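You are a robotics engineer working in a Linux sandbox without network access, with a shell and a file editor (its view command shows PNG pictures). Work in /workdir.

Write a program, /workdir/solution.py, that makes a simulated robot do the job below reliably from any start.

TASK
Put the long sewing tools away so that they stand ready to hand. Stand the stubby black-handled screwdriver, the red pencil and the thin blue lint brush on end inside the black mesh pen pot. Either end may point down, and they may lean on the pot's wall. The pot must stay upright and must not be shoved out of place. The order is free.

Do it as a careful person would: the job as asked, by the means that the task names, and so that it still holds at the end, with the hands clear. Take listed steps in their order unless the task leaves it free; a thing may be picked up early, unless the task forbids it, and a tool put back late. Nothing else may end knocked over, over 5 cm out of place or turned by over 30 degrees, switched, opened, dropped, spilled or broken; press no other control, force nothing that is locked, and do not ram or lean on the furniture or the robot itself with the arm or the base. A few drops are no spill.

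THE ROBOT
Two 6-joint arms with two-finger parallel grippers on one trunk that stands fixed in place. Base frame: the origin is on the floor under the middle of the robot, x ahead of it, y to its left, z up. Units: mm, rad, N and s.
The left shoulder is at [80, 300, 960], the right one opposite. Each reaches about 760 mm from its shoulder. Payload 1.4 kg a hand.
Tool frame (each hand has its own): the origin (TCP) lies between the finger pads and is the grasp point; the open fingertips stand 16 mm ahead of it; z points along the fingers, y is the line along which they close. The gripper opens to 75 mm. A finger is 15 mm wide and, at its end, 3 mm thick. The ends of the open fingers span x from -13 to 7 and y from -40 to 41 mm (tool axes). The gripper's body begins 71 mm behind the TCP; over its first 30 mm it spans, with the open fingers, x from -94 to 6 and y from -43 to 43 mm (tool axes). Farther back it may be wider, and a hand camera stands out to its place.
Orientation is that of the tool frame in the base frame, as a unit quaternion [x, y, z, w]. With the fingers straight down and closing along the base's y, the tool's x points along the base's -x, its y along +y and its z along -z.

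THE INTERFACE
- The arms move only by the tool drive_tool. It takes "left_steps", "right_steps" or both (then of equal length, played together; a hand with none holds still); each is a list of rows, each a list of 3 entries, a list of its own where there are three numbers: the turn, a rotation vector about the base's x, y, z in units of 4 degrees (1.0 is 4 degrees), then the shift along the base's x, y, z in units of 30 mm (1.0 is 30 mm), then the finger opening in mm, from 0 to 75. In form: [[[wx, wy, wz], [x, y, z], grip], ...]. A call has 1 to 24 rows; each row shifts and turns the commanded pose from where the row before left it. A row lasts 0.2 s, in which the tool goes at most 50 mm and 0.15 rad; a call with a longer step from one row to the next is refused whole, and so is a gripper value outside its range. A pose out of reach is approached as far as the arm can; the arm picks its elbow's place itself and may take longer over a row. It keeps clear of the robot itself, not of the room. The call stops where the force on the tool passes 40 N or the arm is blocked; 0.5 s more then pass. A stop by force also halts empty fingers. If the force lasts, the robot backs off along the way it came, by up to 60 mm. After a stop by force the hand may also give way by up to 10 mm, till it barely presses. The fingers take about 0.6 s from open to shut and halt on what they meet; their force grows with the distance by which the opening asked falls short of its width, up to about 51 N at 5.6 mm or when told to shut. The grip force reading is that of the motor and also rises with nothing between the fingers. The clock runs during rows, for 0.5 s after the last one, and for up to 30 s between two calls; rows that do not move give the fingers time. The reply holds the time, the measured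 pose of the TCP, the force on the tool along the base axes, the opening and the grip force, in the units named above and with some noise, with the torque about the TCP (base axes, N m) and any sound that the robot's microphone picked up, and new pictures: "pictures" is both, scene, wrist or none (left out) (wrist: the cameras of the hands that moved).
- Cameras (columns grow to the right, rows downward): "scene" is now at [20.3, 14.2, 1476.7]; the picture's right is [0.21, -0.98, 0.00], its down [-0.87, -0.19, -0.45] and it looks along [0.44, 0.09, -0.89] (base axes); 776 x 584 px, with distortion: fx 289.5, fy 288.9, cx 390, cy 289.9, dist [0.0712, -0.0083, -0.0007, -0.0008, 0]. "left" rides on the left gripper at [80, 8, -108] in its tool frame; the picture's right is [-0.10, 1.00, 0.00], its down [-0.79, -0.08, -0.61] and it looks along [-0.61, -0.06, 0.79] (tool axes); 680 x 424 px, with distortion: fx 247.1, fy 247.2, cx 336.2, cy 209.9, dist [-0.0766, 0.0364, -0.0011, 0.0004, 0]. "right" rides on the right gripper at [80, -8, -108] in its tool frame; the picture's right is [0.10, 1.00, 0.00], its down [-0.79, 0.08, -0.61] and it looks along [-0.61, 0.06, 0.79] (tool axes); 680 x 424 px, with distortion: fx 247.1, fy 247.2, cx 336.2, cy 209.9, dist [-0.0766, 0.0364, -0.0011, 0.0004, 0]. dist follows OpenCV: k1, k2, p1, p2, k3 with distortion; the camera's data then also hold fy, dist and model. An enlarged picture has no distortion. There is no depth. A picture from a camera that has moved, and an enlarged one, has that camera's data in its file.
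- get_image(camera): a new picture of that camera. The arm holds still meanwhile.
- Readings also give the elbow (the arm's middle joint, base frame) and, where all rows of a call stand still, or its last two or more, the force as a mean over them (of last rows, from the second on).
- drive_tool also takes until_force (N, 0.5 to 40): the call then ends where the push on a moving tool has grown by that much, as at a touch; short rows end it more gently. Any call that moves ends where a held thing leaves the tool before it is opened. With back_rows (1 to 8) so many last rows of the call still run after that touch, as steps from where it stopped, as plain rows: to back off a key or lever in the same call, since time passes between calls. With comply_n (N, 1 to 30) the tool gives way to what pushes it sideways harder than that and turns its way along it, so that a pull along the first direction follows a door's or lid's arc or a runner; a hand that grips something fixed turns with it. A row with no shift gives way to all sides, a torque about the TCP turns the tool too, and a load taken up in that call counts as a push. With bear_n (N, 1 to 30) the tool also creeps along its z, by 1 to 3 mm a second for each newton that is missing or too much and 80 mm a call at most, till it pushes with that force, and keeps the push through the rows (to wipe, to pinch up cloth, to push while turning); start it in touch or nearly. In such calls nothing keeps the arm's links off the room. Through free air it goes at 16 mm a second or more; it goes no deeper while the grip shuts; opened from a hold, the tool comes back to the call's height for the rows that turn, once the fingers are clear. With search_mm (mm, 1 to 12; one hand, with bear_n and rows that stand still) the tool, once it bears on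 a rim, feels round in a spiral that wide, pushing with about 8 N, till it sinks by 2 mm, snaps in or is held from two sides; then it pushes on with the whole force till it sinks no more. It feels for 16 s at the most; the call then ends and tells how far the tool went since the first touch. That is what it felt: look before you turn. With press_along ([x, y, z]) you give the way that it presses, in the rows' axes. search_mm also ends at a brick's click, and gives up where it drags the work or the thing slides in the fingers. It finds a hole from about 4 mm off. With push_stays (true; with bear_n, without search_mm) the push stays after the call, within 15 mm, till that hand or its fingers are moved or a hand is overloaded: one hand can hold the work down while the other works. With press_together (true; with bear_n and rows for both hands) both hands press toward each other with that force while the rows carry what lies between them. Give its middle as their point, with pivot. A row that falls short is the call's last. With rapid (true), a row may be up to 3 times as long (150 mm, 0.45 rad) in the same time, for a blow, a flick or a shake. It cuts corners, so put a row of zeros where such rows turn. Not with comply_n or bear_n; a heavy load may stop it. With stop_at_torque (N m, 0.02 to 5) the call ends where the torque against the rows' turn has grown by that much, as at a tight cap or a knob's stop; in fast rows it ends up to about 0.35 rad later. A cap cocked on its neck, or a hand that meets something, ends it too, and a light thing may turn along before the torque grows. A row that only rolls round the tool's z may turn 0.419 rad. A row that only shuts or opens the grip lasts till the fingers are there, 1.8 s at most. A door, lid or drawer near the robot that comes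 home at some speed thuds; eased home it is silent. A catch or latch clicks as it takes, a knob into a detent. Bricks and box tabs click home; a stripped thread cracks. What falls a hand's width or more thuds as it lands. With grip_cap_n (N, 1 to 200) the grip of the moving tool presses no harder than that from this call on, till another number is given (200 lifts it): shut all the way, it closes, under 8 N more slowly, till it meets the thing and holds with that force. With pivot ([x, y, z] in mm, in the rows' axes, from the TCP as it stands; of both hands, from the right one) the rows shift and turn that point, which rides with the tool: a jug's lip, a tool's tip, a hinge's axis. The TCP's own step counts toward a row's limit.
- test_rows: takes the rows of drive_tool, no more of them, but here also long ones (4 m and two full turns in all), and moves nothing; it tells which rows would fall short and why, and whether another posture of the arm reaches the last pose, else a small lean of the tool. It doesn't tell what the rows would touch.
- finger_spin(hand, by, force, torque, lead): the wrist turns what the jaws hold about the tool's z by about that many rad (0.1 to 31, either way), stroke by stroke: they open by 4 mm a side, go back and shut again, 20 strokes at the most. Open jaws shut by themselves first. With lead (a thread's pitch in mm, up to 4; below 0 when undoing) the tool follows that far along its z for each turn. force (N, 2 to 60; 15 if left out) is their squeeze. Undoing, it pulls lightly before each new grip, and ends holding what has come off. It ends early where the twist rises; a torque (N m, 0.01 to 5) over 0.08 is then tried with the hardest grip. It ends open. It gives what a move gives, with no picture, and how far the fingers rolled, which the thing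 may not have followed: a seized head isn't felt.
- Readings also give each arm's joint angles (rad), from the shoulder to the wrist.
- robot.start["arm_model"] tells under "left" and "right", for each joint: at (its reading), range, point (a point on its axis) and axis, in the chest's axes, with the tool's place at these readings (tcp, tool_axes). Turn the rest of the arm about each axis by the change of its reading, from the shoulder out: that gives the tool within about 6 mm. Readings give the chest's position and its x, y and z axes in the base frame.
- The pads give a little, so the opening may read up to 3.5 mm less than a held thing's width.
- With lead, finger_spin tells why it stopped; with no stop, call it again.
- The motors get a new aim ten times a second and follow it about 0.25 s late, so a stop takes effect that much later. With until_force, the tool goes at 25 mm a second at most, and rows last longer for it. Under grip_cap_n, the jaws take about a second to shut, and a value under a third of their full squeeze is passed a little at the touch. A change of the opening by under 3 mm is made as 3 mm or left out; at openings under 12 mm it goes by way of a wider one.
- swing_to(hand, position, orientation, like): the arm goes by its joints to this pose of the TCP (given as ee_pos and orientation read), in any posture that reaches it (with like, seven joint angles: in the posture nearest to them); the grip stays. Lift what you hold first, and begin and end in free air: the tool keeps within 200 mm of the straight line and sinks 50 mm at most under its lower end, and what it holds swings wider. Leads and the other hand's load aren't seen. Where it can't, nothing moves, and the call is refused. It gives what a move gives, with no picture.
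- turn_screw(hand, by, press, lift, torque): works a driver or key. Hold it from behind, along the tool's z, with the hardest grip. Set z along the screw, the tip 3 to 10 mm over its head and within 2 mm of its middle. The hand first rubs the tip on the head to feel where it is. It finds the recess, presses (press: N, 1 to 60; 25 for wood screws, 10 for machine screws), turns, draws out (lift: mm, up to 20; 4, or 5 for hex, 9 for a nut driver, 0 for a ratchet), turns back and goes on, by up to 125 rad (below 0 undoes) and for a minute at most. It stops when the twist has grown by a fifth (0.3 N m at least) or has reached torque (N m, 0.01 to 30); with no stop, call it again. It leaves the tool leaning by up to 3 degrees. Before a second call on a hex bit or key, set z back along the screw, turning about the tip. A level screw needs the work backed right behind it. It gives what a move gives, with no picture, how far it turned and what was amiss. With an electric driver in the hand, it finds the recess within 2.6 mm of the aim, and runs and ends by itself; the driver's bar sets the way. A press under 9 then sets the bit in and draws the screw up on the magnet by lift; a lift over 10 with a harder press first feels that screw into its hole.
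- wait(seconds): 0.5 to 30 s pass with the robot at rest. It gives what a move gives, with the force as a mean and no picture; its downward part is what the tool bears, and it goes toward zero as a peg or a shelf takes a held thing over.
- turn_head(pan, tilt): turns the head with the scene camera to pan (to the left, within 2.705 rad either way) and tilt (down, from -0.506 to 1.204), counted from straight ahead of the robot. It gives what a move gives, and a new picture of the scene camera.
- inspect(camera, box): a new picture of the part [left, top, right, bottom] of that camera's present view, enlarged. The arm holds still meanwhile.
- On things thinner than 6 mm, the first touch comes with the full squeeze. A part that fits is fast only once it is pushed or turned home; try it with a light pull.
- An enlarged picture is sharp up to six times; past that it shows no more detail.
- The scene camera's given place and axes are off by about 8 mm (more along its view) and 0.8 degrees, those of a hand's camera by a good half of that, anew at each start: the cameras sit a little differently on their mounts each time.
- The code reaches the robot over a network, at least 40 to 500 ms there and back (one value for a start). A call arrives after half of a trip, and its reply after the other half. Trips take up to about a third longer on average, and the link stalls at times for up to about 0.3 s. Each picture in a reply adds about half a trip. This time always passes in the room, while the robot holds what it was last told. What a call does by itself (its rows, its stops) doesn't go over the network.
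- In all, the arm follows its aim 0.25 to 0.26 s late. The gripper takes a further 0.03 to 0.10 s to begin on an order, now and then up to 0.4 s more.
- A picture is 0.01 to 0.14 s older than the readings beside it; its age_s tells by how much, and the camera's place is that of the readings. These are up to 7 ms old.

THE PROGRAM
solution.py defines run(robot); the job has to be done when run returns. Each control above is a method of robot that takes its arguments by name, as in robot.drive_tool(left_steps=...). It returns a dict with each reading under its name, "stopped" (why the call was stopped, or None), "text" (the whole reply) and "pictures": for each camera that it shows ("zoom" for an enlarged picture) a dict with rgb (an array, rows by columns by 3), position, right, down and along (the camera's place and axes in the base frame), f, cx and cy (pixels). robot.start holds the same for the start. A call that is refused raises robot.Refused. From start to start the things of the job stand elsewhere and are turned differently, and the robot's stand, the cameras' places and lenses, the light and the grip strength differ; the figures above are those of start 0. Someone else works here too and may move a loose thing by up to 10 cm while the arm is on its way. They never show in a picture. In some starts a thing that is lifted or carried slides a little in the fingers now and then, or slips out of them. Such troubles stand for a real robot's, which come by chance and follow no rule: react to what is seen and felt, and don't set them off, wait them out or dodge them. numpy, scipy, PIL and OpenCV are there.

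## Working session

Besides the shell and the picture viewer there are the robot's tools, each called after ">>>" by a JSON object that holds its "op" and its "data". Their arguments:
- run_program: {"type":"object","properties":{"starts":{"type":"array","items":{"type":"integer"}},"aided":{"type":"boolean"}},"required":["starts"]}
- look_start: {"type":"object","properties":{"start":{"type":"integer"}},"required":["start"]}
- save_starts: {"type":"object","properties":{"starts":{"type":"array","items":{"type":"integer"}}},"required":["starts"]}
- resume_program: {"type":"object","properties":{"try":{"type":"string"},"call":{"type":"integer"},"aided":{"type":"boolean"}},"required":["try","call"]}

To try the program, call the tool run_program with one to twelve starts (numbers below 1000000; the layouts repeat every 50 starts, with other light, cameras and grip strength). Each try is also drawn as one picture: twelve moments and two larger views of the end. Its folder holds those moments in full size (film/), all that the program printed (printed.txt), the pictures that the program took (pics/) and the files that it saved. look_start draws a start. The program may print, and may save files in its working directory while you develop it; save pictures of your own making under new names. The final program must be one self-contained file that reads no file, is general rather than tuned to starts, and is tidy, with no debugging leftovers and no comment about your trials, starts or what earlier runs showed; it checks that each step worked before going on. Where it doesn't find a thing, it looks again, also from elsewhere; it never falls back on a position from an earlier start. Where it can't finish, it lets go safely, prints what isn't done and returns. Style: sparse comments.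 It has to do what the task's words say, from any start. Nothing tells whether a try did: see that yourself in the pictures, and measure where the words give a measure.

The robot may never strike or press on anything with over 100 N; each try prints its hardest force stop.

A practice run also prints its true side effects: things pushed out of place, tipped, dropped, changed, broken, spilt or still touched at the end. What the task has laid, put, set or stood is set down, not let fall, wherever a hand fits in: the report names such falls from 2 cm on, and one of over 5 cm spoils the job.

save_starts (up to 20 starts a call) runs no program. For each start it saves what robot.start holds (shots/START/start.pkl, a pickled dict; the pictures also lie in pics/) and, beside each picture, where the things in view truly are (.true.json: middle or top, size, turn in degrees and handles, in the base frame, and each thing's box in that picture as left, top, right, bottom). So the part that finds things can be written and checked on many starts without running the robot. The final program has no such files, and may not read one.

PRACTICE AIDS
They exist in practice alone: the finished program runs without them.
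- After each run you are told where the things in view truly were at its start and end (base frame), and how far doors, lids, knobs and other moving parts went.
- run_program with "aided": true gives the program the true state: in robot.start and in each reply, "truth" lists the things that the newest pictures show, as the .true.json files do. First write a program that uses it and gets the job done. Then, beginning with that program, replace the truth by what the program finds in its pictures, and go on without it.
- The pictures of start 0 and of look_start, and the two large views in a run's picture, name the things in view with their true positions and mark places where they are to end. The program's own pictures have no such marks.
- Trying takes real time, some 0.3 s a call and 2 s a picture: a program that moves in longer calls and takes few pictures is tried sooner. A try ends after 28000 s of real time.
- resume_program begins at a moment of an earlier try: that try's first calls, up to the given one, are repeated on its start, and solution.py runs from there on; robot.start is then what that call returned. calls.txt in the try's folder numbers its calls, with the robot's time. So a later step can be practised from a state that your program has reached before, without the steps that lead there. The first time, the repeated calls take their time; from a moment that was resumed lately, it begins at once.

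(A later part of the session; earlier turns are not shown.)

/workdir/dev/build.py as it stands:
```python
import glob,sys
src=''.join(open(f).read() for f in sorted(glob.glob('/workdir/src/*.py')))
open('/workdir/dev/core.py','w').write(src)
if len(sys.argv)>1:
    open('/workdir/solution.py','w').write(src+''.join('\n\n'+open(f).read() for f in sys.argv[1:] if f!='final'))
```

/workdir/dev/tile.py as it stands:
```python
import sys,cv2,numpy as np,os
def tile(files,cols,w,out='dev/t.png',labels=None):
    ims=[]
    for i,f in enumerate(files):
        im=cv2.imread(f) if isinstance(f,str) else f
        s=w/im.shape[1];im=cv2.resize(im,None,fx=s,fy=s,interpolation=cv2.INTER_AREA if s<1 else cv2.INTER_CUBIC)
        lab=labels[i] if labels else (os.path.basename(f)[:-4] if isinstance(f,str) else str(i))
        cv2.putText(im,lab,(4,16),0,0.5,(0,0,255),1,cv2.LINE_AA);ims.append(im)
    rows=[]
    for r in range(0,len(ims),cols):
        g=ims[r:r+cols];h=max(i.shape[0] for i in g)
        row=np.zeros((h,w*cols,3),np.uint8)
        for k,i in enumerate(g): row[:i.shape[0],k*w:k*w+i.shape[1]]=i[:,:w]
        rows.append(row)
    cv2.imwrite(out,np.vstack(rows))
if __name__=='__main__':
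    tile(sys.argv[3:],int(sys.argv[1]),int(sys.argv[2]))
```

>>> {"op": "run_program", "data": {"starts": [40,41,42,43,44]}}

```text
start 40: the program ran to its end; ended at 617 s after 300 calls; force stops 0; side effects: none; picture: runs/043_start40/film.png
truly, at the start (base frame, mm): stubby screwdriver middle [527.0, -296.0, 796.0], turned 171.0 degrees; pen pot middle [447.0, -31.0, 829.0], turned -52.0 degrees; pencil middle [550.0, 127.0, 784.0], turned 110.0 degrees; lint brush middle [434.0, -192.0, 784.0], turned -31.0 degrees; marking chalk middle [674.0, 261.0, 783.0], turned -70.0 degrees; calico swatch middle [674.0, -233.0, 780.0], its own corners [[607.0, -181.0, 781.0], [611.0, -280.0, 780.0], [740.0, -282.0, 780.0], [735.0, -184.0, 781.0]], 100% lying open; marking chalk middle [671.0, 189.0, 783.0], turned -20.0 degrees; denim swatch middle [673.0, -94.0, 781.0], its own corners [[621.0, -28.0, 781.0], [600.0, -124.0, 781.0], [724.0, -157.0, 781.0], [745.0, -61.0, 781.0]], 100% lying open; cotton swatch middle [683.0, 47.0, 780.0], its own corners [[629.0, 112.0, 780.0], [611.0, 15.0, 782.0], [736.0, -16.0, 780.0], [754.0, 81.0, 780.0]], 100% lying open; empty parts tray middle [790.0, 220.0, 789.0], turned -90.0 degrees
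truly, at the end (base frame, mm): stubby screwdriver middle [445.0, -15.0, 831.0], turned 63.0 degrees; pen pot middle [447.0, -30.0, 829.0], turned -52.0 degrees; pencil middle [438.0, -49.0, 858.0], turned -155.0 degrees; lint brush middle [451.0, -32.0, 834.0], turned -120.0 degrees; front machine tension dial middle [808.0, -562.0, 1073.0], turned to 80.0 degrees (shut 0.0, open 200.0)
truly, parts that move: front machine tension dial turns from 0 (shut) to 200 (open) degrees: 80 at the start, 80 to 80 on the way, 80 at the end; front machine bobbin cover slides from 0 (shut) to 32 (open) mm: 0 at the start, 0 to 0 on the way, 0 at the end; front machine threader grip turns from 0 (shut) to 10 (open) degrees: -0 at the start, -0 to -0 on the way, -0 at the end; front machine needle bar slides from 0 (shut) to 32 (open) mm: 0 at the start, 0 to 0 on the way, 0 at the end; front machine presser foot slides from 0 (shut) to 9 (open) mm: -0 at the start, -0 to -0 on the way, -0 at the end; tweezers leg turns from 0 (shut) to 3 (open) degrees: -0 at the start, -0 to -0 on the way, -0 at the end; front machine presser foot lever turns from 0 (shut) to 62 (open) degrees: -0 at the start, -0 to -0 on the way, -0 at the end
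Trying again: the screwdriver may have been moved
Trying again: the screwdriver may have been moved
All three tools stand in the pot.

start 41: the program ran to its end; ended at 489 s after 287 calls; force stops 0; side effects: none; picture: runs/043_start41/film.png
truly, at the start (base frame, mm): stubby screwdriver middle [461.0, -190.0, 796.0], turned 87.0 degrees; pen pot middle [490.0, 9.0, 829.0], turned -175.0 degrees; pencil middle [549.0, 300.0, 784.0], turned -83.0 degrees; lint brush middle [586.0, -283.0, 784.0], turned 123.0 degrees; marking chalk middle [774.0, 311.0, 783.0], turned -70.0 degrees; marking chalk middle [771.0, 239.0, 783.0], turned -20.0 degrees; calico swatch middle [774.0, -183.0, 780.0], its own corners [[707.0, -131.0, 781.0], [711.0, -230.0, 780.0], [840.0, -232.0, 780.0], [835.0, -134.0, 781.0]], 100% lying open
truly, at the end (base frame, mm): stubby screwdriver middle [501.0, 25.0, 832.0], turned 36.0 degrees; pen pot middle [494.0, 12.0, 829.0], turned -175.0 degrees; pencil middle [478.0, -1.0, 857.0], turned -3.0 degrees; lint brush middle [496.0, 10.0, 834.0], turned -131.0 degrees
truly, parts that move: tweezers leg turns from 0 (shut) to 3 (open) degrees: -0 at the start, -0 to -0 on the way, -0 at the end; front machine threader grip turns from 0 (shut) to 10 (open) degrees: -0 at the start, -0 to -0 on the way, -0 at the end; front machine reverse lever slides from 0 (shut) to 13 (open) mm: -0 at the start, -0 to -0 on the way, -0 at the end; front machine needle bar slides from 0 (shut) to 32 (open) mm: 0 at the start, 0 to 0 on the way, 0 at the end; front machine stitch length dial turns from 0 (shut) to 120 (open) degrees: 40 at the start, 40 to 40 on the way, 40 at the end; front machine presser foot slides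 from 0 (shut) to 9 (open) mm: -0 at the start, -0 to -0 on the way, -0 at the end
All three tools stand in the pot.

start 42: the program ran to its end; ended at 547 s after 344 calls; force stops 0; side effects: none; picture: runs/043_start42/film.png
truly, at the start (base frame, mm): stubby screwdriver middle [430.0, -135.0, 796.0], turned 174.0 degrees; pen pot middle [451.0, 68.0, 829.0], turned -85.0 degrees; pencil middle [612.0, 32.0, 784.0], turned 113.0 degrees; lint brush middle [591.0, -287.0, 784.0], turned 133.0 degrees; marking chalk middle [724.0, 311.0, 783.0], turned -70.0 degrees; marking chalk middle [721.0, 239.0, 783.0], turned -20.0 degrees; calico swatch middle [724.0, -183.0, 780.0], its own corners [[657.0, -131.0, 781.0], [661.0, -230.0, 780.0], [790.0, -232.0, 780.0], [785.0, -134.0, 781.0]], 100% lying open; cotton swatch middle [733.0, 97.0, 780.0], its own corners [[679.0, 162.0, 780.0], [661.0, 65.0, 782.0], [786.0, 34.0, 780.0], [804.0, 131.0, 780.0]], 100% lying open; denim swatch middle [723.0, -44.0, 781.0], its own corners [[671.0, 22.0, 781.0], [650.0, -74.0, 781.0], [774.0, -107.0, 781.0], [795.0, -11.0, 781.0]], 100% lying open
truly, at the end (base frame, mm): stubby screwdriver middle [457.0, 84.0, 831.0], turned 52.0 degrees; pen pot middle [451.0, 71.0, 829.0], turned -85.0 degrees; pencil middle [467.0, 87.0, 858.0], turned 87.0 degrees; lint brush middle [449.0, 71.0, 834.0], turned -110.0 degrees
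truly, parts that move: front machine tension dial turns from 0 (shut) to 200 (open) degrees: 80 at the start, 80 to 80 on the way, 80 at the end; front machine threader grip turns from 0 (shut) to 10 (open) degrees: -0 at the start, -0 to -0 on the way, -0 at the end; front machine needle bar slides from 0 (shut) to 32 (open) mm: 0 at the start, 0 to 0 on the way, 0 at the end; front machine presser foot slides from 0 (shut) to 9 (open) mm: -0 at the start, -0 to -0 on the way, -0 at the end; tweezers leg turns from 0 (shut) to 3 (open) degrees: -0 at the start, -0 to -0 on the way, -0 at the end; front machine reverse lever slides from 0 (shut) to 13 (open) mm: -0 at the start, -0 to -0 on the way, -0 at the end; front machine stitch length dial turns from 0 (shut) to 120 (open) degrees: 40 at the start, 40 to 40 on the way, 40 at the end; front machine bobbin cover slides from 0 (shut) to 32 (open) mm: 0 at the start, 0 to 0 on the way, 0 at the end
All three tools stand in the pot.

start 43: the program ran to its end; ended at 673 s after 327 calls; force stops 0; side effects: none; picture: runs/043_start43/film.png
truly, at the start (base frame, mm): stubby screwdriver middle [638.0, -169.0, 796.0], turned -18.0 degrees; pen pot middle [510.0, 83.0, 829.0], turned -30.0 degrees; pencil middle [593.0, 113.0, 784.0], turned 97.0 degrees; lint brush middle [626.0, -40.0, 784.0], turned -56.0 degrees; marking chalk middle [774.0, 311.0, 783.0], turned -70.0 degrees; marking chalk middle [771.0, 239.0, 783.0], turned -20.0 degrees; calico swatch middle [774.0, -183.0, 780.0], its own corners [[707.0, -131.0, 781.0], [711.0, -230.0, 780.0], [840.0, -232.0, 780.0], [835.0, -134.0, 781.0]], 100% lying open; cotton swatch middle [783.0, 97.0, 780.0], its own corners [[729.0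, 162.0, 780.0], [711.0, 65.0, 782.0], [836.0, 34.0, 780.0], [854.0, 131.0, 780.0]], 100% lying open
truly, at the end (base frame, mm): stubby screwdriver middle [509.0, 85.0, 831.0], turned -98.0 degrees; pen pot middle [508.0, 83.0, 829.0], turned -31.0 degrees; pencil middle [484.0, 99.0, 866.0], turned 108.0 degrees; lint brush middle [499.0, 78.0, 839.0], turned -100.0 degrees
truly, parts that move: front machine bobbin cover slides from 0 (shut) to 32 (open) mm: 0 at the start, 0 to 0 on the way, 0 at the end; front machine threader grip turns from 0 (shut) to 10 (open) degrees: -0 at the start, -0 to -0 on the way, -0 at the end; front machine needle bar slides from 0 (shut) to 32 (open) mm: 0 at the start, 0 to 0 on the way, 0 at the end; front machine needle clamp screw turns from 0 (shut) to 180 (open) degrees: 0 at the start, 0 to 0 on the way, 0 at the end; front machine presser foot slides from 0 (shut) to 9 (open) mm: -0 at the start, -0 to -0 on the way, -0 at the end
Trying again: the screwdriver is not in the fingers
All three tools stand in the pot.

start 44: the program ran to its end; ended at 450 s after 248 calls; force stops 0; side effects: none; picture: runs/043_start44/film.png
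truly, at the start (base frame, mm): stubby screwdriver middle [378.0, -153.0, 796.0], turned 70.0 degrees; pen pot middle [546.0, 42.0, 829.0], turned -164.0 degrees; pencil middle [465.0, 160.0, 784.0], turned 179.0 degrees; lint brush middle [509.0, -220.0, 784.0], turned -98.0 degrees; marking chalk middle [671.0, 289.0, 783.0], turned -20.0 degrees; marking chalk middle [674.0, 361.0, 783.0], turned -70.0 degrees; calico swatch middle [674.0, -133.0, 780.0], its own corners [[607.0, -81.0, 781.0], [611.0, -180.0, 780.0], [740.0, -182.0, 780.0], [735.0, -84.0, 781.0]], 100% lying open; cotton swatch middle [683.0, 147.0, 780.0], its own corners [[629.0, 212.0, 780.0], [611.0, 115.0, 782.0], [736.0, 84.0, 780.0], [754.0, 181.0, 780.0]], 100% lying open; empty parts tray middle [790.0, 320.0, 789.0], turned -90.0 degrees; denim swatch middle [673.0, 6.0, 781.0], its own corners [[621.0, 72.0, 781.0], [600.0, -24.0, 781.0], [724.0, -57.0, 781.0], [745.0, 39.0, 781.0]], 100% lying open; front machine needle bar middle [830.0, -400.0, 930.0], slid to 0.0 (shut 0.0, open 32.0); front machine needle clamp screw middle [830.0, -414.0, 910.0], turned to 0.0 degrees (shut 0.0, open 180.0)
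truly, at the end (base frame, mm): stubby screwdriver middle [547.0, 60.0, 831.0], turned 87.0 degrees; pen pot middle [545.0, 48.0, 829.0], turned -163.0 degrees; pencil middle [549.0, 60.0, 860.0], turned 106.0 degrees; lint brush middle [538.0, 49.0, 835.0], turned -94.0 degrees; front machine tension dial middle [808.0, -462.0, 1073.0], turned to 80.0 degrees (shut 0.0, open 200.0); front machine stitch dial middle [746.0, -608.0, 1010.0], turned to 0.0 degrees (shut 0.0, open 180.0); front machine bobbin winder middle [806.0, -578.0, 1076.0], slid to 0.0 (shut 0.0, open 10.0); front machine stitch length dial middle [746.0, -608.0, 944.0], turned to 40.0 degrees (shut 0.0, open 120.0); marking chalk middle [674.0, 361.0, 783.0], turned -70.0 degrees; marking chalk middle [671.0, 289.0, 783.0], turned -20.0 degrees
truly, parts that move: front machine needle bar slides from 0 (shut) to 32 (open) mm: 0 at the start, 0 to 0 on the way, 0 at the end; front machine needle clamp screw turns from 0 (shut) to 180 (open) degrees: 0 at the start, 0 to 0 on the way, 0 at the end; front machine tension dial turns from 0 (shut) to 200 (open) degrees: 80 at the start, 80 to 80 on the way, 80 at the end; front machine stitch dial turns from 0 (shut) to 180 (open) degrees: 0 at the start, 0 to 0 on the way, 0 at the end; front machine stitch length dial turns from 0 (shut) to 120 (open) degrees: 40 at the start, 40 to 40 on the way, 40 at the end; front machine bobbin winder slides from 0 (shut) to 10 (open) mm: 0 at the start, 0 to 0 on the way, 0 at the end; front machine reverse lever slides from 0 (shut) to 13 (open) mm: -0 at the start, -0 to -0 on the way, -0 at the end; front machine take-up lever slides from 0 (shut) to 46 (open) mm: 0 at the start, 0 to 0 on the way, 0 at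 the end
All three tools stand in the pot.
```

>>> {"op": "run_program", "data": {"starts": [45,46,47,48,49]}}

```text
start 45: the program ran to its end; ended at 449 s after 249 calls; force stops 0; side effects: none; picture: runs/044_start45/film.png
truly, at the start (base frame, mm): stubby screwdriver middle [513.0, -79.0, 796.0], turned -162.0 degrees; pen pot middle [554.0, 32.0, 829.0], turned 171.0 degrees; pencil middle [395.0, 54.0, 784.0], turned -77.0 degrees; lint brush middle [500.0, -297.0, 784.0], turned 152.0 degrees; marking chalk middle [674.0, 261.0, 783.0], turned -70.0 degrees; calico swatch middle [674.0, -233.0, 780.0], its own corners [[607.0, -181.0, 781.0], [611.0, -280.0, 780.0], [740.0, -282.0, 780.0], [735.0, -184.0, 781.0]], 100% lying open; marking chalk middle [671.0, 189.0, 783.0], turned -20.0 degrees; denim swatch middle [673.0, -94.0, 781.0], its own corners [[621.0, -28.0, 781.0], [600.0, -124.0, 781.0], [724.0, -157.0, 781.0], [745.0, -61.0, 781.0]], 100% lying open; cotton swatch middle [683.0, 47.0, 780.0], its own corners [[629.0, 112.0, 780.0], [611.0, 15.0, 782.0], [736.0, -16.0, 780.0], [754.0, 81.0, 780.0]], 100% lying open; empty parts tray middle [790.0, 220.0, 789.0], turned -90.0 degrees; front machine bobbin cover middle [796.0, -502.0, 861.0], slid to 0.0 (shut 0.0, open 32.0); bobbin middle [797.0, -500.0, 853.0], turned -90.0 degrees
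truly, at the end (base frame, mm): stubby screwdriver middle [560.0, 17.0, 832.0], turned -59.0 degrees; pen pot middle [554.0, 32.0, 829.0], turned 171.0 degrees; pencil middle [554.0, 16.0, 856.0], turned -99.0 degrees; lint brush middle [572.0, 29.0, 838.0], turned 88.0 degrees; front machine tension dial middle [808.0, -562.0, 1073.0], turned to 80.0 degrees (shut 0.0, open 200.0)
truly, parts that move: front machine bobbin cover slides from 0 (shut) to 32 (open) mm: 0 at the start, 0 to 0 on the way, 0 at the end; front machine tension dial turns from 0 (shut) to 200 (open) degrees: 80 at the start, 80 to 80 on the way, 80 at the end; front machine threader grip turns from 0 (shut) to 10 (open) degrees: -0 at the start, -0 to -0 on the way, -0 at the end; front machine needle bar slides from 0 (shut) to 32 (open) mm: 0 at the start, 0 to 0 on the way, 0 at the end; front machine needle clamp screw turns from 0 (shut) to 180 (open) degrees: 0 at the start, 0 to 0 on the way, 0 at the end; front machine presser foot slides from 0 (shut) to 9 (open) mm: -0 at the start, -0 to -0 on the way, -0 at the end; front machine presser foot lever turns from 0 (shut) to 62 (open) degrees: -0 at the start, -0 to -0 on the way, -0 at the end; tweezers leg turns from 0 (shut) to 3 (open) degrees: -0 at the start, -0 to -0 on the way, -0 at the end
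All three tools stand in the pot.

start 46: the program ran to its end; ended at 470 s after 309 calls; force stops 0; side effects: none; picture: runs/044_start46/film.png
truly, at the start (base frame, mm): stubby screwdriver middle [438.0, -54.0, 796.0], turned -172.0 degrees; pen pot middle [431.0, 44.0, 829.0], turned -67.0 degrees; pencil middle [453.0, 183.0, 784.0], turned 128.0 degrees; lint brush middle [560.0, -287.0, 784.0], turned -71.0 degrees; marking chalk middle [724.0, 311.0, 783.0], turned -70.0 degrees; marking chalk middle [721.0, 239.0, 783.0], turned -20.0 degrees; calico swatch middle [724.0, -183.0, 780.0], its own corners [[657.0, -131.0, 781.0], [661.0, -230.0, 780.0], [790.0, -232.0, 780.0], [785.0, -134.0, 781.0]], 100% lying open; cotton swatch middle [733.0, 97.0, 780.0], its own corners [[679.0, 162.0, 780.0], [661.0, 65.0, 782.0], [786.0, 34.0, 780.0], [804.0, 131.0, 780.0]], 100% lying open; denim swatch middle [723.0, -44.0, 781.0], its own corners [[671.0, 22.0, 781.0], [650.0, -74.0, 781.0], [774.0, -107.0, 781.0], [795.0, -11.0, 781.0]], 100% lying open
truly, at the end (base frame, mm): stubby screwdriver middle [435.0, 59.0, 831.0], turned 57.0 degrees; pen pot middle [430.0, 47.0, 829.0], turned -64.0 degrees; pencil middle [443.0, 52.0, 864.0], turned 97.0 degrees; lint brush middle [433.0, 45.0, 835.0], turned -120.0 degrees
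truly, parts that move: front machine tension dial turns from 0 (shut) to 200 (open) degrees: 80 at the start, 80 to 80 on the way, 80 at the end; front machine presser foot slides from 0 (shut) to 9 (open) mm: -0 at the start, -0 to -0 on the way, -0 at the end; tweezers leg turns from 0 (shut) to 3 (open) degrees: -0 at the start, -0 to -0 on the way, -0 at the end
All three tools stand in the pot.

start 47: the program ran to its end; ended at 869 s after 432 calls; force stops 0; side effects: none; picture: runs/044_start47/film.png
truly, at the start (base frame, mm): stubby screwdriver middle [537.0, -228.0, 796.0], turned -138.0 degrees; pen pot middle [583.0, -98.0, 829.0], turned -6.0 degrees; pencil middle [581.0, 134.0, 784.0], turned 9.0 degrees; lint brush middle [605.0, -322.0, 784.0], turned 171.0 degrees; marking chalk middle [724.0, 261.0, 783.0], turned -70.0 degrees; calico swatch middle [724.0, -233.0, 780.0], its own corners [[657.0, -181.0, 781.0], [661.0, -280.0, 780.0], [790.0, -282.0, 780.0], [785.0, -184.0, 781.0]], 100% lying open; marking chalk middle [721.0, 189.0, 783.0], turned -20.0 degrees; denim swatch middle [723.0, -94.0, 781.0], its own corners [[671.0, -28.0, 781.0], [650.0, -124.0, 781.0], [774.0, -157.0, 781.0], [795.0, -61.0, 781.0]], 100% lying open; cotton swatch middle [733.0, 47.0, 780.0], its own corners [[679.0, 112.0, 780.0], [661.0, 15.0, 782.0], [786.0, -16.0, 780.0], [804.0, 81.0, 780.0]], 100% lying open
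truly, at the end (base frame, mm): stubby screwdriver middle [591.0, -81.0, 832.0], turned 26.0 degrees; pen pot middle [584.0, -95.0, 829.0], turned -5.0 degrees; pencil middle [565.0, -81.0, 860.0], turned -66.0 degrees; lint brush middle [593.0, -100.0, 835.0], turned -119.0 degrees
truly, parts that move: front machine presser foot slides from 0 (shut) to 9 (open) mm: -0 at the start, -0 to -0 on the way, -0 at the end; front machine take-up lever slides from 0 (shut) to 46 (open) mm: 0 at the start, 0 to 0 on the way, 0 at the end; tweezers leg turns from 0 (shut) to 3 (open) degrees: -0 at the start, -0 to -0 on the way, -0 at the end
Trying again: the screwdriver may have been moved
Trying again: the screwdriver is not in the fingers
Trying again: the screwdriver is not in the fingers
Trying again: the screwdriver is not in the fingers
All three tools stand in the pot.

start 48: the program ran to its end; ended at 489 s after 310 calls; force stops 0; side effects: none; picture: runs/044_start48/film.png
truly, at the start (base frame, mm): stubby screwdriver middle [443.0, -130.0, 796.0], turned -6.0 degrees; pen pot middle [491.0, 81.0, 829.0], turned 135.0 degrees; pencil middle [616.0, 189.0, 784.0], turned -104.0 degrees; lint brush middle [562.0, -181.0, 784.0], turned -75.0 degrees; marking chalk middle [724.0, 311.0, 783.0], turned -70.0 degrees; marking chalk middle [721.0, 239.0, 783.0], turned -20.0 degrees; calico swatch middle [724.0, -183.0, 780.0], its own corners [[657.0, -131.0, 781.0], [661.0, -230.0, 780.0], [790.0, -232.0, 780.0], [785.0, -134.0, 781.0]], 100% lying open; cotton swatch middle [733.0, 97.0, 780.0], its own corners [[679.0, 162.0, 780.0], [661.0, 65.0, 782.0], [786.0, 34.0, 780.0], [804.0, 131.0, 780.0]], 100% lying open; denim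 swatch middle [723.0, -44.0, 781.0], its own corners [[671.0, 22.0, 781.0], [650.0, -74.0, 781.0], [774.0, -107.0, 781.0], [795.0, -11.0, 781.0]], 100% lying open
truly, at the end (base frame, mm): stubby screwdriver middle [495.0, 98.0, 832.0], turned 77.0 degrees; pen pot middle [494.0, 83.0, 829.0], turned 135.0 degrees; pencil middle [502.0, 68.0, 855.0], turned 150.0 degrees; lint brush middle [500.0, 81.0, 834.0], turned -117.0 degrees
truly, parts that move: front machine tension dial turns from 0 (shut) to 200 (open) degrees: 80 at the start, 80 to 80 on the way, 80 at the end; front machine bobbin cover slides from 0 (shut) to 32 (open) mm: 0 at the start, 0 to 0 on the way, 0 at the end; front machine presser foot slides from 0 (shut) to 9 (open) mm: -0 at the start, -0 to -0 on the way, -0 at the end; tweezers leg turns from 0 (shut) to 3 (open) degrees: -0 at the start, -0 to -0 on the way, -0 at the end
All three tools stand in the pot.

start 49: the program ran to its end; ended at 726 s after 257 calls; force stops 0; side effects: none; picture: runs/044_start49/film.png
truly, at the start (base frame, mm): stubby screwdriver middle [585.0, -37.0, 796.0], turned -149.0 degrees; pen pot middle [443.0, 52.0, 829.0], turned -18.0 degrees; pencil middle [540.0, 258.0, 784.0], turned 173.0 degrees; lint brush middle [534.0, -282.0, 784.0], turned 69.0 degrees; marking chalk middle [724.0, 311.0, 783.0], turned -70.0 degrees; marking chalk middle [721.0, 239.0, 783.0], turned -20.0 degrees; calico swatch middle [724.0, -183.0, 780.0], its own corners [[657.0, -131.0, 781.0], [661.0, -230.0, 780.0], [790.0, -232.0, 780.0], [785.0, -134.0, 781.0]], 100% lying open; cotton swatch middle [733.0, 97.0, 780.0], its own corners [[679.0, 162.0, 780.0], [661.0, 65.0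, 782.0], [786.0, 34.0, 780.0], [804.0, 131.0, 780.0]], 100% lying open; denim swatch middle [723.0, -44.0, 781.0], its own corners [[671.0, 22.0, 781.0], [650.0, -74.0, 781.0], [774.0, -107.0, 781.0], [795.0, -11.0, 781.0]], 100% lying open
truly, at the end (base frame, mm): stubby screwdriver middle [696.0, -65.0, 797.0], turned -140.0 degrees; pen pot middle [443.0, 52.0, 829.0], turned -18.0 degrees; pencil middle [428.0, 46.0, 856.0], turned -157.0 degrees; lint brush middle [448.0, 68.0, 840.0], turned -119.0 degrees
truly, parts that move: front machine take-up lever slides from 0 (shut) to 46 (open) mm: 0 at the start, 0 to 0 on the way, 0 at the end; front machine tension dial turns from 0 (shut) to 200 (open) degrees: 80 at the start, 80 to 80 on the way, 80 at the end; front machine bobbin cover slides from 0 (shut) to 32 (open) mm: 0 at the start, 0 to 0 on the way, 0 at the end; front machine threader grip turns from 0 (shut) to 10 (open) degrees: -0 at the start, -0 to -0 on the way, -0 at the end; front machine needle bar slides from 0 (shut) to 32 (open) mm: 0 at the start, 0 to 0 on the way, 0 at the end; front machine stitch dial turns from 0 (shut) to 180 (open) degrees: 0 at the start, 0 to 0 on the way, 0 at the end; front machine stitch length dial turns from 0 (shut) to 120 (open) degrees: 40 at the start, 40 to 40 on the way, 40 at the end; tweezers leg turns from 0 (shut) to 3 (open) degrees: -0 at the start, -0 to -0 on the way, -0 at the end
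Trying again: the screwdriver is not in the fingers
Trying again: no hand reaches the screwdriver and the pot
Trying again: no hand reaches the screwdriver and the pot
Trying again: no hand reaches the screwdriver and the pot
Trying again: no hand reaches the screwdriver and the pot
Trying again: no hand reaches the screwdriver and the pot
Trying again: no hand reaches the screwdriver and the pot
Trying again: no hand reaches the screwdriver and the pot
Trying again: no hand reaches the screwdriver and the pot
Trying again: no hand reaches the screwdriver and the pot
Trying again: no hand reaches the screwdriver and the pot
Trying again: no hand reaches the screwdriver and the pot
Trying again: no hand reaches the screwdriver and the pot
Trying again: no hand reaches the screwdriver and the pot
Trying again: no hand reaches the screwdriver and the pot
Trying again: no hand reaches the screwdriver and the pot
Trying again: the pencil may have been moved
Not done: the screwdriver is not seen to stand in the pot.
```

View /workdir/runs/044_start49/film.png

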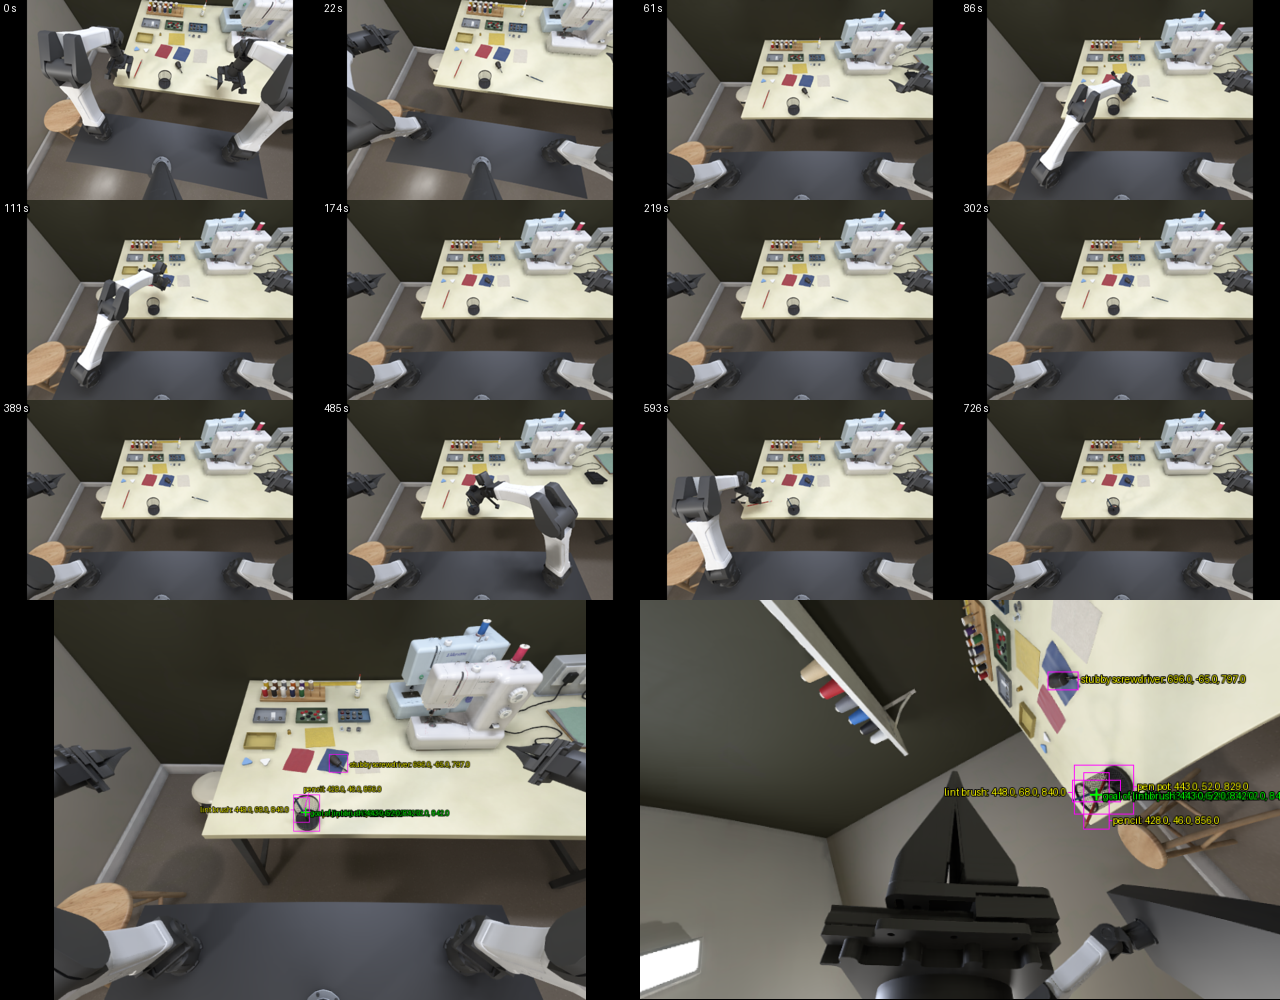

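```bash
cd /workdir; ls runs/044_start49 runs/044_start49/pics | head -80; head -c 3500 runs/044_start49/calls.txt; cat dev/calls.py
```

```text
runs/044_start49:
calls.txt
film
film.png
pics
printed.txt
solution.py

runs/044_start49/pics:
000_left.json
000_left.png
000_right.json
000_right.png
000_scene.json
000_scene.png
011_scene.json
011_scene.png
012_zoom.json
012_zoom.png
013_zoom.json
013_zoom.png
016_right.json
016_right.png
023_left.json
023_left.png
046_left.json
046_left.png
053_zoom.json
053_zoom.png
055_zoom.json
055_zoom.png
056_zoom.json
056_zoom.png
058_zoom.json
058_zoom.png
059_zoom.json
059_zoom.png
061_zoom.json
061_zoom.png
062_zoom.json
062_zoom.png
064_zoom.json
064_zoom.png
065_zoom.json
065_zoom.png
067_zoom.json
067_zoom.png
068_zoom.json
068_zoom.png
070_zoom.json
070_zoom.png
071_zoom.json
071_zoom.png
073_zoom.json
073_zoom.png
074_zoom.json
074_zoom.png
076_zoom.json
076_zoom.png
077_zoom.json
077_zoom.png
079_zoom.json
079_zoom.png
080_zoom.json
080_zoom.png
082_zoom.json
082_zoom.png
083_zoom.json
083_zoom.png
085_zoom.json
085_zoom.png
086_zoom.json
086_zoom.png
087_zoom.json
087_zoom.png
088_zoom.json
088_zoom.png
090_zoom.json
090_zoom.png
091_zoom.json
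1 5.6 s drive_tool
2 6.8 s drive_tool
3 10.7 s drive_tool
4 16.4 s drive_tool
5 17.5 s drive_tool
6 21.5 s drive_tool
7 23.2 s turn_head
8 23.8 s inspect
9 24.4 s inspect
10 45.5 s drive_tool
11 45.9 s get_image
12 60.6 s drive_tool
13 64.0 s drive_tool
14 70.0 s drive_tool
15 71.2 s drive_tool
16 71.6 s get_image
17 73.8 s drive_tool
18 75.2 s drive_tool
19 76.2 s drive_tool
20 77.6 s drive_tool
21 78.7 s drive_tool
22 79.8 s drive_tool
23 80.9 s drive_tool
24 82.0 s drive_tool
25 83.2 s drive_tool
26 84.3 s drive_tool
27 85.3 s drive_tool
28 86.4 s drive_tool
29 87.5 s drive_tool
30 88.7 s drive_tool
31 89.8 s drive_tool
32 90.8 s drive_tool
33 92.0 s drive_tool
34 93.1 s drive_tool
35 93.4 s get_image
36 96.2 s drive_tool
37 98.7 s drive_tool
38 110.5 s drive_tool
39 116.2 s drive_tool
40 116.7 s inspect
41 117.4 s inspect
42 138.3 s inspect
43 138.9 s inspect
44 158.8 s inspect
45 159.4 s inspect
46 174.4 s inspect
47 175.0 s inspect
48 192.9 s inspect
49 193.6 s inspect
50 206.5 s inspect
51 207.1 s inspect
52 219.1 s inspect
53 219.7 s inspect
54 240.2 s inspect
55 240.9 s inspect
56 260.7 s inspect
57 261.3 s inspect
58 281.6 s inspect
59 282.2 s inspect
60 302.2 s inspect
61 302.8 s inspect
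62 316.5 s inspect
63 317.2 s inspect
64 334.5 s inspect
65 335.1 s inspect
66 347.8 s inspect
67 348.4 s inspect
68 368.3 s inspect
69 368.9 s inspect
70 389.0 s inspect
71 389.7 s inspect
72 405.8 s drive_tool
73 410.3 s drive_tool
74 410.6 s get_image
75 413.4 s drive_tool
76 414.4 s drive_tool
77 415.7 s drive_tool
78 416.8 s drive_tool
79 417.9 s drive_tool
80 419.1 s drive_tool
81 420.3 s drive_tool
82 421.4 s drive_tool
83 422.5 s drive_tool
84 423.5 s drive_tool
85 424.6 s drive_tool
86 425.2 s get_image
87 427.8 s drive_tool
88 430.1 s drive_tool
89 436.9 s drive_tool
90 439.8 s drive_tool
91 440.2 s inspect
92 441.2 s inspect
93 442.8 s inspect
94 445.8 s drive_tool
95 446.9 s drive_tool
96 448.3 s drive_tool
97 448.7 s inspect
98 449.3 s inspect
99 452.2 s drive_tool
100 453.3 s drive_tool
101 454.4 s drive_tool
102 454.7 s inspect
103 455.4 s inspect
104 458.9 s drive_tool
105 460.2 s drive_tool
106 461.2 s drive_tool
107 462.3 s drive_tool
108 463.4 s drive_tool
109 464.4 s drive_tool
110 465.5 s drive_tool
111 466.7 s drive_tool
112 467.8 s drive_tool
113 468.8 s drive_tool
114 469.9 s drive_tool
115 471.0 s drive_tool
116 472.1 s drive_tool
117 473.2 s drive_tool
118 474.4 s drive_tool
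119 475.5 s drive_tool
120 476.7 s drive_tool
121 477.8 s drive_tool
122 478.9 s drive_tool
123 480.0 s drive_tool
124 481.1 s drive_tool
125 482.3 s drive_tool
126 483.3 s drive_tool
127 484.8 s drive_tool
128 486.4 s drive_tool
129 488.6 s drive_tool
130 490.2 s drive_tool
131 495.5 s drive_tool
132 497.6 s drive_tool
133 498.0 s inspect
134 498.7 s inspect
135 500.5 s inspect
136 501.2 s inspect
137 502.3 s inspect
138 503.0 s inspect
139 504.1 s inspect
140 525.0 s drive_tool
141 525.4 s get_image
142 531.4 s drive_tool
143 534.9 s drive_tool
144 535.3 s inspect
145 535.8 s inspect
146 537.7 s inspect
147 538.5 s inspect
148 539.5 s inspect
149 540.2 s inspect
150 541.5 s inspect
151 562.8 s drive_tool
152 563.2 s get_image
153 565.3 s drive_tool
154 566.4 s drive_tool
155 567.7 s drive_tool
156 568.8 s drive_tool
157 569.8 s drive_tool
158 570.9 s drive_tool
159 572.1 s drive_tool
160 573.2 s drive_tool
161 574.2 s drive_tool
162 575.3 s drive_tool
163 576.4 s drive_tool
164 577.5 s drive_tool
165 578.6 s drive_tool
166 579.0 s get_image
167import pickle,sys,numpy as np
np.set_printoptions(precision=2,suppress=True,linewidth=200)
L=pickle.load(open(f'/workdir/runs/{sys.argv[1]}/log.pkl','rb'))['calls'];a,b=int(sys.argv[2]),int(sys.argv[3])
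for n,name,k,r in L:
    if a<=n<=b:
        s=[x for x in('left','right') if x+'_steps' in k]
        if not s: print(n,name,k);continue
        s=s[0];rows=k[s+'_steps']
        print(n,s[0],len(rows),'d',np.round(np.sum([x[1] for x in rows],0)*30,1),'r',np.round(np.sum([x[0] for x in rows],0)*4,1),'t',r['t'],'p',r[s+'_ee_pos'],'F',r[s+'_ft_force'],'w',r[s+'_width'],'q',r[s+'_joint angles'],'STOP' if r['stopped'] else '')
```

```bash
cd /workdir; python3 dev/build.py dev/hook.py; sed -n 80,140p dev/hook.py | cut -c1-260; python3 dev/tile.py 2 1300 runs/044_start49/pics/023_left.png runs/044_start49/pics/046_left.png
```

```text
_wrap('fit_carried', _carried)
View.__deepcopy__ = lambda s, m: (lambda c: (c.__dict__.update(s.__dict__), setattr(c, 'maps', s.maps.copy()), c)[-1])(object.__new__(View))
_wrap('find_pot', lambda r, v, *a: (_pot(v, r[0]), r[1] > .36 and len(a[0]) > 9000 and v.pic.get('dist') is None or _say('find_pot', f'v{v.id}', r[0], float(r[1]))))
_wrap('fit_mount', lambda r, v, *a: _say('mount', f'v{v.id}', r[0], float(r[1])))
def _g(g): return g and f'{type(g).__name__} {g.side} s{g.station} w{g.way} p{g.pitch / DEG:.0f} l{g.lean / DEG:.0f}'
_wrap('plan_pot_grasp', lambda r, *a: r and _say('POT GRASP', a[0].name, _g(r), 'room', float(r.room(a[1].lying[a[0]])), 'gap', float(r.gap(a[1].lying[a[0]], a[1]))))
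_wrap('plan_shift', lambda r, *a: _say('SHIFT', a[0].name, _g(r[0]), r[1] and (r[1].c[:2].tolist(), round(bearing(r[1].d) / DEG), round(r[0].room(a[1].lying[a[0]]), 2), round(r[0].gap(a[1].lying[a[0]], a[1])))))
_wrap('plan_entry', lambda r, *a: _say('entry yaw', round(a[3] / DEG), 'slant', round(r.slant / DEG), '+', round(r.swing / DEG), 'lean', round((np.arccos(lower_end(a[1], a[2])[0] * a[2].d[2]) - r.slant) / DEG), 'spot', r.spot, 'end', r.end, 'room', float(r.roo
def _meth(cls, name, after):
    f = getattr(cls, name)
    def g(s, *a, **k):
        r = f(s, *a, **k); after(r, s, *a); return r
    setattr(cls, name, g)
_meth(Arm, 'lower', lambda r, s, p, aim, h, *a: _say('lower', r, 'at', s.pose.place(p), 'off', (s.pose.place(p) - aim(s.pose.place(p)[2]).place(p))[:2], 'to', float(h), 'tips', float(s.fingertip_level()), 'F', s.borne))
_meth(Arm, 'reach', lambda r, s, g, p, *a: norm(g.place(p) - s.pose.place(p)) > 2.5 and _say('reach err', s.pose.place(p) - g.place(p)))
_meth(Arm, 'set_grip', lambda r, s, o: _say('grip', float(o), '->', s.opening))
_meth(Job, 'line_up', lambda r, s, arm, *a: r[0] and _say('line_up bias', r[1] - s.scene.foot, 'w', arm.opening))
_meth(Job, 'pick', lambda r, s, arm, g, *a: _say('picked', arm.held.c, round(np.arctan2(arm.held.d[2], arm.held.d[0]) / DEG), 'plan', g.held().c, 'offset', s.offset[:2], 'w', arm.opening))
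_si = Setback.__init__
Setback.__init__ = lambda s, m: (_si(s, m), _say('SETBACK', m))[0]
_run = run
def run(robot):
    _S['live'] = True
    try: _run(_Robot(robot))
    except Exception: _say(_tb.format_exc()); print(_tb.format_exc()[-400:])
    finally:
        _flush(0)
        _pk.dump({'calls': _L, 'views': _D}, open('log.pkl', 'wb'))
```

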